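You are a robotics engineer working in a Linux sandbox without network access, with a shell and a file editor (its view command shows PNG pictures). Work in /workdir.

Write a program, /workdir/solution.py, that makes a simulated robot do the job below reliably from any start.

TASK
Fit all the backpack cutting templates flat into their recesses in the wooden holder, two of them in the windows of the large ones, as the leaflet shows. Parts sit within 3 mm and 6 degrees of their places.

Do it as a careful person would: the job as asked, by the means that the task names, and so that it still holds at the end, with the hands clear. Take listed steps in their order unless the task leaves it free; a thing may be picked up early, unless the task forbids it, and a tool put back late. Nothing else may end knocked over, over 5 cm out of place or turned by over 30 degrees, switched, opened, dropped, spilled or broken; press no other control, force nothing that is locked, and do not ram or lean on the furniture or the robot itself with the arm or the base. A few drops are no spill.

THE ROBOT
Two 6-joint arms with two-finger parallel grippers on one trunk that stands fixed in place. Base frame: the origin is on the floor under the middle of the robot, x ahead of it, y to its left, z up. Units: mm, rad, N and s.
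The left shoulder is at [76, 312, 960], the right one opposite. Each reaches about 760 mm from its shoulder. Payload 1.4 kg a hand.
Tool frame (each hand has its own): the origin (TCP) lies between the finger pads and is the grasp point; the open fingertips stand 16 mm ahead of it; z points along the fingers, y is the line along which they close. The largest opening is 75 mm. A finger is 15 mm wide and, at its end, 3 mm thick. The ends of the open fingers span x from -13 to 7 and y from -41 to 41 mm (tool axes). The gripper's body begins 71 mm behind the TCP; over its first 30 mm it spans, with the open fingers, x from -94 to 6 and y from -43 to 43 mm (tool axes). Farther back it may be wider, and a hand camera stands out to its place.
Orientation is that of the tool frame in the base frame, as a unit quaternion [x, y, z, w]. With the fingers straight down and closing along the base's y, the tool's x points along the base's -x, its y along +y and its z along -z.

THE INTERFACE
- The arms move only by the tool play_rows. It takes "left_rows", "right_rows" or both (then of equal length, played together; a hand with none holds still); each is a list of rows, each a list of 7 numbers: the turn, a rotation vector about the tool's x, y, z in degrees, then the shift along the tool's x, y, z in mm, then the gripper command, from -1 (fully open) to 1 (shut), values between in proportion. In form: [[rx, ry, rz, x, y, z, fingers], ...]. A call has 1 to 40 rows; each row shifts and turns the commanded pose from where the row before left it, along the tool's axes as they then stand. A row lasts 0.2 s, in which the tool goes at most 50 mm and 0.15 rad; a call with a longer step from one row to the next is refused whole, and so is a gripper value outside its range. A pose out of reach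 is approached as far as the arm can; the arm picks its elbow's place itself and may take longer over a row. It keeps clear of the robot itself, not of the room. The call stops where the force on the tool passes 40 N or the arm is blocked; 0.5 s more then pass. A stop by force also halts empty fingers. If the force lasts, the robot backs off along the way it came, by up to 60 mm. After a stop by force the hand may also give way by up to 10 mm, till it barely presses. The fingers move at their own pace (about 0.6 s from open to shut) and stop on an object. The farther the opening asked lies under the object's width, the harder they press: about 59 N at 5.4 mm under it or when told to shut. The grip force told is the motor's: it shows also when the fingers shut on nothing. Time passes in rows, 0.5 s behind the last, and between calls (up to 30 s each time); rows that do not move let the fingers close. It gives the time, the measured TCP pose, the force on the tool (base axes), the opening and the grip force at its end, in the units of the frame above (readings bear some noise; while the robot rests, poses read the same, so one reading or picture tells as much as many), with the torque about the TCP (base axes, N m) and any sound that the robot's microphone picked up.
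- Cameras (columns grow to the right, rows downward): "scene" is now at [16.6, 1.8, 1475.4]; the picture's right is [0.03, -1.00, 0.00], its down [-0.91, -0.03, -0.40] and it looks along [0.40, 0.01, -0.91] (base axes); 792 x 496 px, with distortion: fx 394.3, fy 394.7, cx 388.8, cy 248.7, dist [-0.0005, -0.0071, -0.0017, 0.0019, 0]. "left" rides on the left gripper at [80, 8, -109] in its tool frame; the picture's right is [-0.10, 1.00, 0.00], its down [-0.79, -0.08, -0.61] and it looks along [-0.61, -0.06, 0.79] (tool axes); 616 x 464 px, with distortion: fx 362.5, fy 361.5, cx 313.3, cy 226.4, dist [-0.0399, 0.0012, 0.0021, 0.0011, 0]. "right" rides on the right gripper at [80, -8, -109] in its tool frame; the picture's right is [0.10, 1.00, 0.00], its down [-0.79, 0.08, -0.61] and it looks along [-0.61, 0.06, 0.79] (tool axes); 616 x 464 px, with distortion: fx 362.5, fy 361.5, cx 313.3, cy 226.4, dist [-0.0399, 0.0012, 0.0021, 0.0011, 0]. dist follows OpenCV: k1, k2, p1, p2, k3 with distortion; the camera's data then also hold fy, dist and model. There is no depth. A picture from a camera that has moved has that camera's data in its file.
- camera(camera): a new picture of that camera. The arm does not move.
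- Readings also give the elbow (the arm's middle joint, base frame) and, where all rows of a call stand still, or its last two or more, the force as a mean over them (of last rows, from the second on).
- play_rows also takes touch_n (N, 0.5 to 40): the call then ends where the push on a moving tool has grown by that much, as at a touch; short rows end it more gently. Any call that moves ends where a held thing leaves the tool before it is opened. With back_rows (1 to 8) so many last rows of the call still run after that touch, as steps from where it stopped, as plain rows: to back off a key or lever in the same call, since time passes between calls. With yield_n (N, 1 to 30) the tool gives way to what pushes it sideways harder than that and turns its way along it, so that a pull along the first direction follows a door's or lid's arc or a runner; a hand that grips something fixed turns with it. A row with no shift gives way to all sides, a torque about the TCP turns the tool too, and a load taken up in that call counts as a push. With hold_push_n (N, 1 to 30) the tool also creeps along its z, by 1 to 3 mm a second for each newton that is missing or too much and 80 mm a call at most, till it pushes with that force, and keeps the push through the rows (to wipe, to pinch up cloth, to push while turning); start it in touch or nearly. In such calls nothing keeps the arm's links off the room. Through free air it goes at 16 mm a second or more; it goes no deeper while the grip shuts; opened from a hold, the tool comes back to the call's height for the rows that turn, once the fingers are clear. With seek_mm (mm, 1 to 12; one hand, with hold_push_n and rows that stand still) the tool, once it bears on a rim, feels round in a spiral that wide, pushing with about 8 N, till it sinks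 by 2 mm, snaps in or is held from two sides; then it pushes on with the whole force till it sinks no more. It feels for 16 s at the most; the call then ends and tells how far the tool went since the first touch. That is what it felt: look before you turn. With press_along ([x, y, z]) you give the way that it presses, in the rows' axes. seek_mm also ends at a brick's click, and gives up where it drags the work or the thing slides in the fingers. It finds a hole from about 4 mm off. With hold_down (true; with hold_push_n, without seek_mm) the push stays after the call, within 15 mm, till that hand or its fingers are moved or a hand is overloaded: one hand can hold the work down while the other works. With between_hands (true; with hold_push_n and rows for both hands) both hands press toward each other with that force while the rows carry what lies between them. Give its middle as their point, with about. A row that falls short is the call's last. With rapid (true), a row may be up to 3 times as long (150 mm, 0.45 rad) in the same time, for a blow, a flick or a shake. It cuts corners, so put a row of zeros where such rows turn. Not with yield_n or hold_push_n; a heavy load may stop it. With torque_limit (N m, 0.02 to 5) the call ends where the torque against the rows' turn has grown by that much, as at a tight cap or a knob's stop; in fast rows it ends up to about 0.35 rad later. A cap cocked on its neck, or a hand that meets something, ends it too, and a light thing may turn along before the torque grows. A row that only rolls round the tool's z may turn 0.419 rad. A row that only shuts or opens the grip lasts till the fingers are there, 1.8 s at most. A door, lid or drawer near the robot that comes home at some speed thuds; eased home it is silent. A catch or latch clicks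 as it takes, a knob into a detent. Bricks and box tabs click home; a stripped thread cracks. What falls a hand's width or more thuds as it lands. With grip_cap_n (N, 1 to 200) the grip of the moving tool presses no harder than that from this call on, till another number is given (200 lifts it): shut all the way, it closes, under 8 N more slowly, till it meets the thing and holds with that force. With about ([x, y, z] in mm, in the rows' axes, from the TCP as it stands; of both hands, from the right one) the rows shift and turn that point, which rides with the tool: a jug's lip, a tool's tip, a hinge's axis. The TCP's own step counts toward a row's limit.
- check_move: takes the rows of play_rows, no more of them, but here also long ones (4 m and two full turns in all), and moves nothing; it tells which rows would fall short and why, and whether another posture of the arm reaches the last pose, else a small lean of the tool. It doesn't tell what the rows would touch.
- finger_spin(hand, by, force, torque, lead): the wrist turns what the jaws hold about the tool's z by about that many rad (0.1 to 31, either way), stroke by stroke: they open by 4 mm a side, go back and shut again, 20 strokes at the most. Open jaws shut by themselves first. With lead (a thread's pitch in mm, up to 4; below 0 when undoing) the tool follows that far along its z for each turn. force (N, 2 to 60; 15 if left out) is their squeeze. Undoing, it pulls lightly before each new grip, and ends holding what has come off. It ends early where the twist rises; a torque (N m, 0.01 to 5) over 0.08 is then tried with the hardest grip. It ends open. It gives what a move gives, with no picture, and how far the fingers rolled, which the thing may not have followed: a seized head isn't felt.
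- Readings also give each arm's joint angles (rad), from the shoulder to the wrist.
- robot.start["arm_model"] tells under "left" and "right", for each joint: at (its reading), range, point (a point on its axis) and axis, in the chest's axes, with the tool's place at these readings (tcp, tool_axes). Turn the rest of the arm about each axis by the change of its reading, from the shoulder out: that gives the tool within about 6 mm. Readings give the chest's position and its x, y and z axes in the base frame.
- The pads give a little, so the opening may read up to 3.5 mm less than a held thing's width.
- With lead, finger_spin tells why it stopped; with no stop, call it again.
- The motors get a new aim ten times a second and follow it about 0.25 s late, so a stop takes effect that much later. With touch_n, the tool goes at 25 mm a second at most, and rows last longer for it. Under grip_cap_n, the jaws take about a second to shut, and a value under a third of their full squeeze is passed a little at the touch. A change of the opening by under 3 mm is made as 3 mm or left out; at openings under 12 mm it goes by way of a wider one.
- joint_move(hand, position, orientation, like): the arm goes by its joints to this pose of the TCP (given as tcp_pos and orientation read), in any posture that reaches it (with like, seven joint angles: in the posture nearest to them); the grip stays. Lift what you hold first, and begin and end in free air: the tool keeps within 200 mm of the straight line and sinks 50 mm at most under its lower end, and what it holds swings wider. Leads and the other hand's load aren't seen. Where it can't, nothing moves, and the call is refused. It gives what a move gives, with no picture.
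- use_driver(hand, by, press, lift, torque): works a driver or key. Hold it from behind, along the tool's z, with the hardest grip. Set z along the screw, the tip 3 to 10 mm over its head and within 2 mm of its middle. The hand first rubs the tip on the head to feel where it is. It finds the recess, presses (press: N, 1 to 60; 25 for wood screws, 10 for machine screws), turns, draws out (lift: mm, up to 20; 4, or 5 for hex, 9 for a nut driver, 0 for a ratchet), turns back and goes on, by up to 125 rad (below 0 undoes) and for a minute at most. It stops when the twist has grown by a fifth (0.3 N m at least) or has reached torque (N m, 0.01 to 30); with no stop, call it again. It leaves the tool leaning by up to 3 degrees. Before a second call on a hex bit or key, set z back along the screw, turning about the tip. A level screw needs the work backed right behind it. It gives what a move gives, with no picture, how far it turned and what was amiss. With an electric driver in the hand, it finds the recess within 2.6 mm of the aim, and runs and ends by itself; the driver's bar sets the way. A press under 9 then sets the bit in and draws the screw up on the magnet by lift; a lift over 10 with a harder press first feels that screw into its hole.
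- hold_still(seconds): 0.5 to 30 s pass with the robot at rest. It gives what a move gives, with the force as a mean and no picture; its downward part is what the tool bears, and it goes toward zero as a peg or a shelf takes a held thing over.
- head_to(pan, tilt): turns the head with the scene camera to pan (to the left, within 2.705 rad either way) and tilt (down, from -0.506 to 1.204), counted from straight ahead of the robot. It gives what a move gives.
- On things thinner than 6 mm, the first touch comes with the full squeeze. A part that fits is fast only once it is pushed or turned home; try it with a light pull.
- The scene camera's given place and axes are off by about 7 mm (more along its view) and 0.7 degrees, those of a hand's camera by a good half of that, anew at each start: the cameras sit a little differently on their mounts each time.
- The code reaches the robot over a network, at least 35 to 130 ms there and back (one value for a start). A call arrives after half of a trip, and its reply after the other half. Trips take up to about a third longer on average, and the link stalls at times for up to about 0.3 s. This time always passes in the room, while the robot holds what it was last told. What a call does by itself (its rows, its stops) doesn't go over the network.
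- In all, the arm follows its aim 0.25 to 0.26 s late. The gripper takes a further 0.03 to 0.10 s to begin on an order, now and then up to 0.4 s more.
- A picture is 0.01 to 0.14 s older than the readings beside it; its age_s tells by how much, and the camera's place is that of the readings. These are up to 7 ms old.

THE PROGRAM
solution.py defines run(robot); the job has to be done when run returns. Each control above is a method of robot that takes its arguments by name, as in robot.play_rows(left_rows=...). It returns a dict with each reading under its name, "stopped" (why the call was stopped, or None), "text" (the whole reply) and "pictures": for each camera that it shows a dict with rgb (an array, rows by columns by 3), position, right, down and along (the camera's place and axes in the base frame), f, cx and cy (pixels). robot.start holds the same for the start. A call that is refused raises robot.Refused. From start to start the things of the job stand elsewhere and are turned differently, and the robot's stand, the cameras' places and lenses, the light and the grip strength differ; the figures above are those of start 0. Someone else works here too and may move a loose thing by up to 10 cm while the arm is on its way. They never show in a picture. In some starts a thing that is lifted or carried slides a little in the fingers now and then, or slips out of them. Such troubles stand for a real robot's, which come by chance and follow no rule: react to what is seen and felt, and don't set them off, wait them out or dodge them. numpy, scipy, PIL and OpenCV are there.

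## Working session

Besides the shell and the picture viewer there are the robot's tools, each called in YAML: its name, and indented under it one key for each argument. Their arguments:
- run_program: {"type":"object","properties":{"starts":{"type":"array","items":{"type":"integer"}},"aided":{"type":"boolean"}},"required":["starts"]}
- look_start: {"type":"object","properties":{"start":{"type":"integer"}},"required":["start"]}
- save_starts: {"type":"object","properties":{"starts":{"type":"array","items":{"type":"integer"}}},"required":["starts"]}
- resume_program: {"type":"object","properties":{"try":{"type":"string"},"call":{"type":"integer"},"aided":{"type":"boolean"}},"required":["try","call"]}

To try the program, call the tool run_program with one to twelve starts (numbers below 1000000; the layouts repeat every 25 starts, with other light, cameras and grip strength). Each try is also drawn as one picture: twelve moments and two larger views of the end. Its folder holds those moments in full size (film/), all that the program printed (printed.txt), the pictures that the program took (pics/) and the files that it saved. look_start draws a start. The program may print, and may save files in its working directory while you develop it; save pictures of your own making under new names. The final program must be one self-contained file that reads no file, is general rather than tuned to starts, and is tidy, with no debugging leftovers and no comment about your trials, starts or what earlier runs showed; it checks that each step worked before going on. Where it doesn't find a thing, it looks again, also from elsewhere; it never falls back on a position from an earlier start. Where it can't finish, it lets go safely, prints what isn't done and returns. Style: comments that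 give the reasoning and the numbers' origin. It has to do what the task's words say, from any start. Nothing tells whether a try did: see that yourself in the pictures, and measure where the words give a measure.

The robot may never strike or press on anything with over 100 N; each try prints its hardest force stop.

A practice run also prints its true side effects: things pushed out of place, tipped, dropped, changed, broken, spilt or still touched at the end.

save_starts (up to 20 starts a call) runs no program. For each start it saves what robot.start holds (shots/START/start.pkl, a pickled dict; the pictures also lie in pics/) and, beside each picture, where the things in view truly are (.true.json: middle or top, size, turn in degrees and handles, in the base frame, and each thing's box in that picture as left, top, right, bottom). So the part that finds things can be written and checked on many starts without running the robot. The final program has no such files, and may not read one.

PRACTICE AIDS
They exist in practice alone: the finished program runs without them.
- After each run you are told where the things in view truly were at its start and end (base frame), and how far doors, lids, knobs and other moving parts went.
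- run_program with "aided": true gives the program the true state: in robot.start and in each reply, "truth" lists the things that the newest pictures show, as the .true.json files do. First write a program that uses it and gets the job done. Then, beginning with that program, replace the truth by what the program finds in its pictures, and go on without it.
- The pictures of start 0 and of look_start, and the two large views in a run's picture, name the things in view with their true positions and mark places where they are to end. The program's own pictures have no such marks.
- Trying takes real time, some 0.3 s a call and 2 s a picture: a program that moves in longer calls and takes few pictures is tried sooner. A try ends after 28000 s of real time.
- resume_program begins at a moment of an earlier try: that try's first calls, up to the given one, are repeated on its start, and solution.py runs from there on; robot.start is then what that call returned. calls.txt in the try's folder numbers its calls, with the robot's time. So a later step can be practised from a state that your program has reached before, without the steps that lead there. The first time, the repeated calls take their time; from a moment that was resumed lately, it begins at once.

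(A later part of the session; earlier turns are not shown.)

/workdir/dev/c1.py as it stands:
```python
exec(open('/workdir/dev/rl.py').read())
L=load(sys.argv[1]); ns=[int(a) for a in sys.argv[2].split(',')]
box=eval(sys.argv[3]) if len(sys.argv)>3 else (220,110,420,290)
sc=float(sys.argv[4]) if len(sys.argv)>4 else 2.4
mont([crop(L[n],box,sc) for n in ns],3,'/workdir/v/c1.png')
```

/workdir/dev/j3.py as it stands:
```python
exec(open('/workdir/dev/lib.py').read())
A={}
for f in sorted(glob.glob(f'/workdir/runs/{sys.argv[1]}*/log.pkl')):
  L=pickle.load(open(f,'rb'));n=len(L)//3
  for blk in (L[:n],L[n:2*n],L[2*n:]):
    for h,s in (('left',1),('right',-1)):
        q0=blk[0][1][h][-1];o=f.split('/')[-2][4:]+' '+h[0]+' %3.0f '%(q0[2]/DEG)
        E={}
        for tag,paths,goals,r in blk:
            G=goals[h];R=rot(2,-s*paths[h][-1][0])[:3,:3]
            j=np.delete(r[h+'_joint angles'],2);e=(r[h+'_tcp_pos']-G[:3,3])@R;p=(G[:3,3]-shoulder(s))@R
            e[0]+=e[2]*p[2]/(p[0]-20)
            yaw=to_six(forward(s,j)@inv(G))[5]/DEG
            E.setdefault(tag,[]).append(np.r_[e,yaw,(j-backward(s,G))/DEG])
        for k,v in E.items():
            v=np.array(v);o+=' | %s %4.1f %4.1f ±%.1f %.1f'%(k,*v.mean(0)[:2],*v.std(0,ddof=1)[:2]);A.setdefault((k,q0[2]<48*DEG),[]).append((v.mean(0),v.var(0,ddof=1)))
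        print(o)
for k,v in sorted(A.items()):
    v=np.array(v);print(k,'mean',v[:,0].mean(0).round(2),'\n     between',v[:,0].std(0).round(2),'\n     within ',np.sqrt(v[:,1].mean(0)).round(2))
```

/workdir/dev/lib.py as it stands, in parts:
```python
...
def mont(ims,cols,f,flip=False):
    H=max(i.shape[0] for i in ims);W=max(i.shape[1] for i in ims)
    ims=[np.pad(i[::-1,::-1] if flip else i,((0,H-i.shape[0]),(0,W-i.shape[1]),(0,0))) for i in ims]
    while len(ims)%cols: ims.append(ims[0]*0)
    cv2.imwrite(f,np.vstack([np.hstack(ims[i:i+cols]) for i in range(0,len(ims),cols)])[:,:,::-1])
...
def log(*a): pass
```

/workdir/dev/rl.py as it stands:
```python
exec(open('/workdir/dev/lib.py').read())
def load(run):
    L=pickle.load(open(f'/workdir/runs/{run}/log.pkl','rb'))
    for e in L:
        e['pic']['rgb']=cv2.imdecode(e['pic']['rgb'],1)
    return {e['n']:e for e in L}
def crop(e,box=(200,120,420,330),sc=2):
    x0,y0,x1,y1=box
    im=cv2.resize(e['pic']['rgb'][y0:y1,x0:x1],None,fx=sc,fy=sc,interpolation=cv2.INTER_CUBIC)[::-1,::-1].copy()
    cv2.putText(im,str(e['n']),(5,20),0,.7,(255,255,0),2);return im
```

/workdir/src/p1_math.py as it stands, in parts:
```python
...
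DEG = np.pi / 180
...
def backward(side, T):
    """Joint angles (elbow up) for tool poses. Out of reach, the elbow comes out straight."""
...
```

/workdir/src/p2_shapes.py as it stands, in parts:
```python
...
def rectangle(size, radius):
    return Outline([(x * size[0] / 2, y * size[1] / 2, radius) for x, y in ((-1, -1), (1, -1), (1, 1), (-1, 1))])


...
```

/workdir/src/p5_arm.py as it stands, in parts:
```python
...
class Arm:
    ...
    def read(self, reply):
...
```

```bash
cd /workdir; export OMP_NUM_THREADS=1 OPENBLAS_NUM_THREADS=1; python dev/j3.py 016
```

```text
start15 l  44  | A -0.4  0.4 ±0.2 0.4 | B -0.8  1.0 ±0.8 0.8 | C -0.7  0.6 ±0.4 0.7 | D  1.0  0.8 ±0.8 0.2 | E -0.5  1.0 ±0.3 0.4
start15 r  79  | A  0.0 -0.2 ±0.6 0.5 | B -0.1 -0.5 ±1.0 0.4 | C  0.3 -0.6 ±1.2 0.5 | D  1.0 -0.8 ±1.0 0.3 | E  0.6 -0.9 ±0.8 0.4
start15 l  60  | A -1.3  0.4 ±0.8 0.8 | B -1.7  0.9 ±0.8 0.5 | C -2.0  0.9 ±0.5 0.9 | D -0.3  0.7 ±0.7 0.7 | E -1.7  0.7 ±0.7 0.5
start15 r  38  | A  0.4  0.7 ±1.0 0.7 | B  1.0  0.4 ±0.9 1.0 | C  1.3  1.0 ±0.5 0.8 | D  1.9  1.3 ±0.5 0.9 | E  1.5  0.8 ±0.7 1.6
start15 l  45  | A  0.1 -0.9 ±0.5 0.4 | B -0.2 -0.2 ±0.6 0.8 | C  0.1 -0.3 ±0.9 0.6 | D  0.9 -0.8 ±0.7 0.9 | E  0.4 -0.5 ±0.3 0.7
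start15 r  59  | A -1.1  0.5 ±0.6 0.9 | B -1.2  0.6 ±0.1 0.3 | C -1.1  0.3 ±0.5 0.6 | D -0.4  0.4 ±0.7 0.4 | E -0.9 -0.1 ±0.9 0.8
start19 l  45  | A  0.1 -0.1 ±0.4 0.7 | B -0.5  0.2 ±1.1 0.5 | C -0.6 -0.2 ±0.6 0.5 | D  0.9  0.8 ±0.8 0.4 | E -0.5  0.4 ±0.3 0.8
start19 r 100  | A -0.5 -1.2 ±1.4 0.9 | B -0.4 -1.8 ±1.2 0.6 | C -0.1 -1.1 ±0.7 0.8 | D  1.6 -1.3 ±0.6 0.7 | E  0.1 -1.7 ±0.8 0.8
start19 l  50  | A -1.0 -0.2 ±1.2 0.5 | B -1.1  0.1 ±0.7 0.4 | C -1.6 -0.1 ±0.7 0.8 | D -0.7  0.2 ±0.9 0.5 | E -1.9  0.6 ±1.0 0.4
start19 r  39  | A -0.5  0.8 ±0.7 1.0 | B -0.3  0.7 ±0.5 1.1 | C  0.1  0.5 ±0.8 1.2 | D  0.4  0.4 ±0.4 1.1 | E -0.5  0.4 ±0.8 0.9
start19 l  46  | A -0.5 -0.5 ±0.6 1.0 | B -0.4 -0.9 ±0.7 0.9 | C -0.6 -0.5 ±0.5 0.8 | D  1.2 -0.7 ±0.9 0.5 | E -0.5 -0.7 ±0.8 1.0
start19 r  64  | A -1.1 -0.0 ±0.3 0.4 | B -1.2 -0.5 ±0.8 0.5 | C -1.2  0.1 ±0.4 0.6 | D  0.4 -0.1 ±0.6 0.4 | E -1.3 -0.4 ±0.9 0.5
start4 l  45  | A -0.5 -0.4 ±0.6 1.2 | B -0.3  0.3 ±0.6 0.6 | C -0.5 -0.3 ±0.6 0.4 | D  1.1 -0.1 ±0.5 0.3 | E -0.7 -0.1 ±0.5 0.3
start4 r  76  | A -1.9  0.1 ±0.9 0.5 | B -1.4  0.3 ±0.5 0.4 | C -1.8  0.2 ±0.4 0.5 | D -0.5  0.3 ±0.7 0.6 | E -1.5  0.1 ±0.6 0.6
start4 l  64  | A -1.3 -0.9 ±0.7 0.3 | B -1.4 -0.2 ±0.6 0.6 | C -1.6 -0.2 ±1.0 0.4 | D -0.3 -0.6 ±0.7 0.4 | E -1.6  0.2 ±0.8 0.3
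start4 r  43  | A  0.7  0.1 ±0.7 0.7 | B  0.8 -0.8 ±0.6 0.4 | C  0.6 -0.4 ±0.5 0.3 | D  1.0 -0.2 ±0.7 0.5 | E  0.5 -0.8 ±0.7 0.6
start4 l  43  | A -0.6  0.7 ±0.3 1.0 | B -1.0  1.4 ±0.6 0.5 | C -0.9  1.7 ±0.8 0.9 | D  0.4  1.7 ±0.8 0.6 | E -0.6  1.8 ±0.4 0.6
start4 r  53  | A  0.2  0.2 ±0.9 0.5 | B -0.5 -0.2 ±0.5 0.2 | C -0.5 -0.3 ±0.7 0.4 | D  1.1 -0.2 ±0.4 0.3 | E -0.1 -0.5 ±0.5 0.6
start9 l  40  | A -0.5  0.1 ±0.3 0.4 | B  0.1  0.4 ±0.8 0.8 | C  0.3  0.1 ±0.8 0.3 | D  1.1  0.3 ±0.9 0.3 | E  0.2  0.5 ±0.7 0.3
start9 r  93  | A -1.3 -0.9 ±0.3 0.3 | B -1.3 -0.6 ±0.5 0.6 | C -1.2 -1.1 ±0.4 0.5 | D  0.5 -0.8 ±0.3 0.6 | E -1.1 -1.2 ±0.5 0.7
start9 l  98  | A -1.3  0.4 ±0.6 0.5 | B -1.6  0.8 ±0.4 0.4 | C -1.5  0.7 ±0.9 0.2 | D -0.4  0.7 ±0.7 0.5 | E -1.4  0.7 ±0.6 0.6
start9 r  41  | A -1.0  0.9 ±0.9 1.0 | B -0.9 -0.3 ±0.4 0.5 | C -0.6  0.3 ±0.7 0.2 | D -0.1  0.1 ±0.6 0.5 | E -0.4 -0.1 ±0.7 0.5
start9 l  41  | A  0.8  0.5 ±1.4 0.8 | B  1.1  1.5 ±0.9 0.9 | C  0.6  0.9 ±1.3 0.4 | D  1.7  1.2 ±0.9 0.4 | E  0.9  1.6 ±0.6 0.5
start9 r 102  | A -0.4  0.8 ±0.8 0.6 | B -0.8  0.3 ±0.9 0.7 | C -0.4  0.5 ±0.8 0.9 | D  1.7  0.3 ±0.5 0.7 | E -0.6  0.3 ±0.5 0.5
('A', np.False_) mean [-0.91 -0.08 -1.56 -0.04  0.06 -0.09  0.59 -0.36  0.19  0.14] 
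     between [0.58 0.6  1.11 0.13 0.08 0.26 0.32 0.26 0.07 0.14] 
     within  [0.82 0.59 1.53 0.12 0.09 0.26 0.38 0.25 0.09 0.15]
('A', np.True_) mean [-0.15  0.19 -1.86  0.03  0.05 -0.04  0.48 -0.34  0.15  0.17] 
     between [0.55 0.54 1.47 0.19 0.06 0.3  0.46 0.29 0.08 0.13] 
     within  [0.72 0.81 2.32 0.11 0.1  0.45 0.78 0.46 0.09 0.11]
('B', np.False_) mean [-1.06 -0.06 -1.44 -0.08  0.01 -0.09  0.54 -0.28  0.16  0.14] 
     between [0.49 0.71 1.16 0.17 0.09 0.28 0.36 0.26 0.07 0.17] 
     within  [0.73 0.48 1.65 0.11 0.07 0.26 0.38 0.27 0.09 0.13]
('B', np.True_) mean [-0.12  0.31 -1.7   0.04 -0.   -0.04  0.45 -0.34  0.14  0.13] 
     between [0.69 0.74 1.28 0.21 0.09 0.29 0.59 0.36 0.09 0.13] 
     within  [0.73 0.75 2.68 0.11 0.09 0.49 0.74 0.45 0.08 0.12]
('C', np.False_) mean [-1.06 -0.05 -1.68 -0.08  0.02 -0.08  0.6  -0.33  0.17  0.17] 
     between [0.69 0.6  1.21 0.17 0.07 0.33 0.41 0.26 0.07 0.15] 
     within  [0.73 0.6  1.44 0.12 0.08 0.24 0.34 0.25 0.07 0.16]
('C', np.True_) mean [-0.08  0.28 -2.06  0.05  0.04  0.04  0.35 -0.28  0.17  0.16] 
     between [0.63 0.65 0.98 0.22 0.09 0.36 0.69 0.41 0.1  0.15] 
     within  [0.75 0.67 2.34 0.1  0.08 0.44 0.71 0.41 0.1  0.11]
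('D', np.False_) mean [ 0.3  -0.08  1.75 -0.03  0.03 -0.1  -0.18  0.11  0.19  0.13] 
     between [0.84 0.61 1.49 0.17 0.09 0.31 0.37 0.25 0.09 0.16] 
     within  [0.68 0.54 1.66 0.13 0.08 0.28 0.32 0.23 0.07 0.16]
('D', np.True_) mean [ 0.96  0.4   3.79  0.04  0.02  0.01 -0.72  0.27  0.17  0.15] 
     between [0.5  0.74 1.66 0.22 0.1  0.3  0.57 0.35 0.11 0.16] 
     within  [0.74 0.61 2.24 0.1  0.08 0.4  0.68 0.39 0.1  0.11]
('E', np.False_) mean [-0.95 -0.18 -1.55 -0.05 -0.02 -0.13  0.65 -0.4   0.2   0.15] 
     between [0.77 0.75 1.01 0.22 0.08 0.28 0.44 0.29 0.08 0.21] 
     within  [0.74 0.59 1.65 0.13 0.08 0.27 0.4  0.26 0.07 0.16]
('E', np.True_) mean [-0.02  0.35 -1.62  0.05  0.01  0.04  0.25 -0.22  0.21  0.14] 
     between [0.67 0.82 1.63 0.24 0.09 0.34 0.7  0.42 0.13 0.16] 
     within  [0.6  0.76 2.11 0.12 0.1  0.43 0.73 0.46 0.11 0.12]
```

```bash
cd /workdir; export OMP_NUM_THREADS=1 OPENBLAS_NUM_THREADS=1; cat > dev/j4.py <<'E'
exec(open('/workdir/dev/lib.py').read())
ims=[]
for f in sorted(glob.glob(f'/workdir/runs/016*/log.pkl'))[:2]:
  L=pickle.load(open(f,'rb'));n=len(L)//3
  for blk in (L[:n],):
    for h,s in (('left',1),('right',-1)):
        g=np.array([backward(s,b[2][h]) for b in blk])/DEG;m=np.array([np.delete(b[3][h+'_joint angles'],2) for b in blk])/DEG;c=g.mean(0)
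        for k in range(6):
            im=np.full((240,240,3),255,'u1');sc=100/max(np.abs(np.r_[g[:,k],m[:,k]]-c[k]).max(),.3)
            cv2.line(im,(0,240),(240,0),(200,200,200));cv2.rectangle(im,(0,0),(239,239),(0,0,0))
            for a,b,e in zip(g[:,k]-c[k],m[:,k]-c[k],blk): cv2.circle(im,(int(120+a*sc),int(120-b*sc)),3,(255,0,0) if e[0]=='D' else (0,0,255),-1)
            cv2.putText(im,'q%d +-%.2f'%(k+1,100/sc),(5,15),0,.5,(0,0,0));ims.append(im)
mont(ims,6,'/workdir/v/c1.png')
E
python dev/j4.py
```

```text
(no output)
```

View /workdir/v/c1.png

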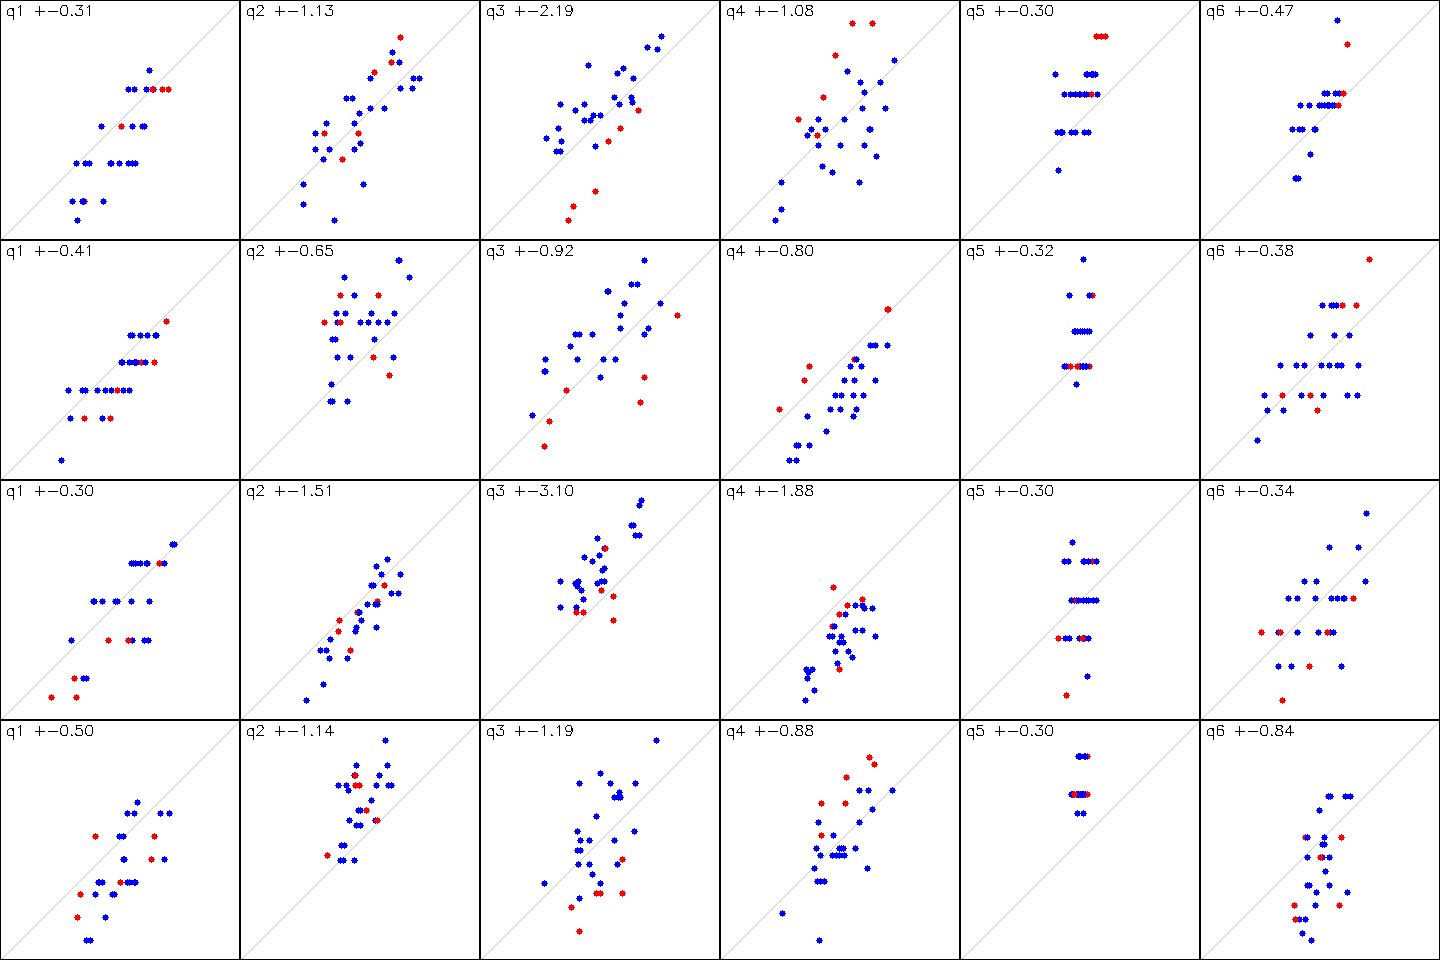

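```bash
cd /workdir; export OMP_NUM_THREADS=1 OPENBLAS_NUM_THREADS=1; grep -E "handle|agree" runs/014_start9/out.txt | grep -v "no grasp" | cut -c1-200 | head -90; python dev/c1.py 014_start9 132,133,134,135,136,137,138,139,140 "(160,60,470,330)" 1.5
```

```text
[27 61s p12]   survey handle 0.23 0
[29 74s p13]   survey handle 0.22 28
[31 87s p14]   survey handle 0.23 0
[33 101s p15]   survey handle 0.23 0
[35 110s p16]   survey handle 0.18 150
[37 118s p17]   survey handle 0.26 76
[40 136s p18]   survey handle 0.69 56
[42 149s p19]   survey handle 0.28 137
[44 159s p20]   survey handle 0.32 136
[46 169s p21]   survey handle 0.28 79
[48 176s p22]   survey handle 0.21 93
[50 187s p23]   survey handle 0.18 99
[55 207s p25]   agree [0.54, 0.45] [51, 52]
[60 220s p27]   agree [0.84, 0.46] [12, 13]
[63 229s p28]   study handle 0.3 (array([ 397.94, -626.21,  771.27]), 76)
[65 235s p29]   study handle 0.22 (array([ 388.82, -638.95,  778.05]), 135)
[65 235s p29]   agree [0.3, 0.05] [76, 74]
[67 241s p30]   study handle 0.24 (array([ 376.47, -569.14,  776.46]), 136)
[67 241s p30]   agree [0.3, 0.05, -0.03] [76, 74, 75]
[69 248s p31]   study handle 0.23 (array([ 381.81, -602.55,  763.87]), 75)
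[69 248s p31]   agree [0.3, 0.05, 0.02, -0.03] [76, 74, 75, 76]
[476 1002s p135]   study handle 0.29 (array([ 404.02, -625.75,  774.48]), 125)
[478 1010s p136]   study handle 0.19 (array([ 387.86, -647.2 ,  779.4 ]), 135)
[478 1010s p136]   agree [0.29, 0.05] [125, 128]
[480 1016s p137]   study handle 0.23 (array([ 373.03, -571.3 ,  774.94]), 135)
[480 1016s p137]   agree [0.3, 0.05, -0.03] [125, 128, 125]
[482 1023s p138]   study handle 0.23 (array([ 380.22, -601.55,  765.68]), 74)
[482 1023s p138]   agree [0.23, 0.17, -0.03, -0.06] [74, 73, 76, 74]
[484 1033s p139]   study handle 0.23 (array([ 493.86, -490.4 ,  785.07]), 115)
[486 1039s p140]   study handle 0.0 False
[486 1039s p140]   agree [0.23, -0.01] [115, 116]
[488 1044s p141]   study handle 0.23 (array([ 421.53, -391.25,  780.39]), 93)
[488 1044s p141]   agree [0.23, -0.01, -0.11] [115, 116, 112]
[490 1054s p142]   study handle 0.23 (array([ 440.18, -395.21,  773.69]), 139)
[490 1054s p142]   agree [0.24, 0.04, -0.04, -0.09] [139, 139, 139, 141]
[492 1059s p143]   study handle 0.22 (array([ 575.7 , -491.97,  791.92]), 111)
[494 1067s p144]   study handle 0.18 (array([ 675.51, -472.11,  773.25]), 35)
[494 1067s p144]   agree [0.22, -0.13] [111, 113]
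[496 1072s p145]   study handle 0.26 (array([ 557.49, -474.72,  779.49]), 79)
[496 1072s p145]   agree [0.26, -0.02, -0.12] [79, 76, 78]
[498 1080s p146]   study handle 0.21 (array([ 579.17, -493.92,  780.73]), 62)
[498 1080s p146]   agree [0.26, -0.01, -0.03, -0.12] [79, 81, 79, 78]
[500 1090s p147]   find handle [ 433.39 -657.52  755.33] 0.3
[502 1097s p148]   study handle 0.31 (array([ 385.07, -685.52,  770.81]), 72)
[504 1102s p149]   study handle 0.3 (array([ 389.29, -698.76,  773.61]), 87)
[504 1102s p149]   agree [0.31, 0.0] [72, 75]
[506 1110s p150]   study handle 0.18 (array([ 390.93, -625.89,  770.04]), 109)
[506 1110s p150]   agree [0.31, 0.01, 0.0] [72, 70, 75]
[508 1115s p151]   study handle 0.26 (array([ 430.47, -670.66,  769.15]), 134)
[508 1115s p151]   agree [0.31, 0.04, 0.01, 0.0] [72, 73, 70, 75]
[510 1122s p152]   find handle [ 434.76 -517.52  755.33] 0.4
[512 1129s p153]   study handle 0.31 (array([ 404.93, -482.72,  764.91]), 76)
[514 1136s p154]   study handle 0.19 (array([ 392.38, -516.34,  770.03]), 74)
[514 1136s p154]   agree [0.3, 0.11] [76, 77]
[516 1145s p155]   study handle 0.27 (array([ 415.1 , -465.06,  785.04]), 97)
[516 1145s p155]   agree [0.3, 0.11, 0.07] [76, 77, 79]
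[518 1154s p156]   study handle 0.24 (array([ 375.58, -443.14,  771.5 ]), 70)
[518 1154s p156]   agree [0.3, 0.11, 0.07, 0.04] [76, 77, 79, 76]
[520 1162s p157]   find handle [ 543.38 -658.59  755.33] 0.25
[522 1170s p158]   study handle 0.26 (array([ 596.02, -666.33,  784.41]), 148)
[524 1175s p159]   study handle 0.15 (array([ 582.27, -682.76,  785.91]), 133)
[524 1175s p159]   agree [0.26, 0.02] [148, 145]
[526 1179s p160]   study handle 0.22 (array([ 674.59, -636.28,  781.79]), 149)
[526 1179s p160]   agree [0.26, 0.06, 0.02] [148, 153, 145]
[528 1186s p161]   study handle 0.26 (array([ 605.8, -668.3,  782.9]), 143)
[528 1186s p161]   agree [0.26, 0.26, 0.06, 0.02] [142, 148, 153, 145]
[548 1261s p170]   agree [0.59, 0.46] [38, 40]
[710 1718s p220] PRINT Not in place: handle
```

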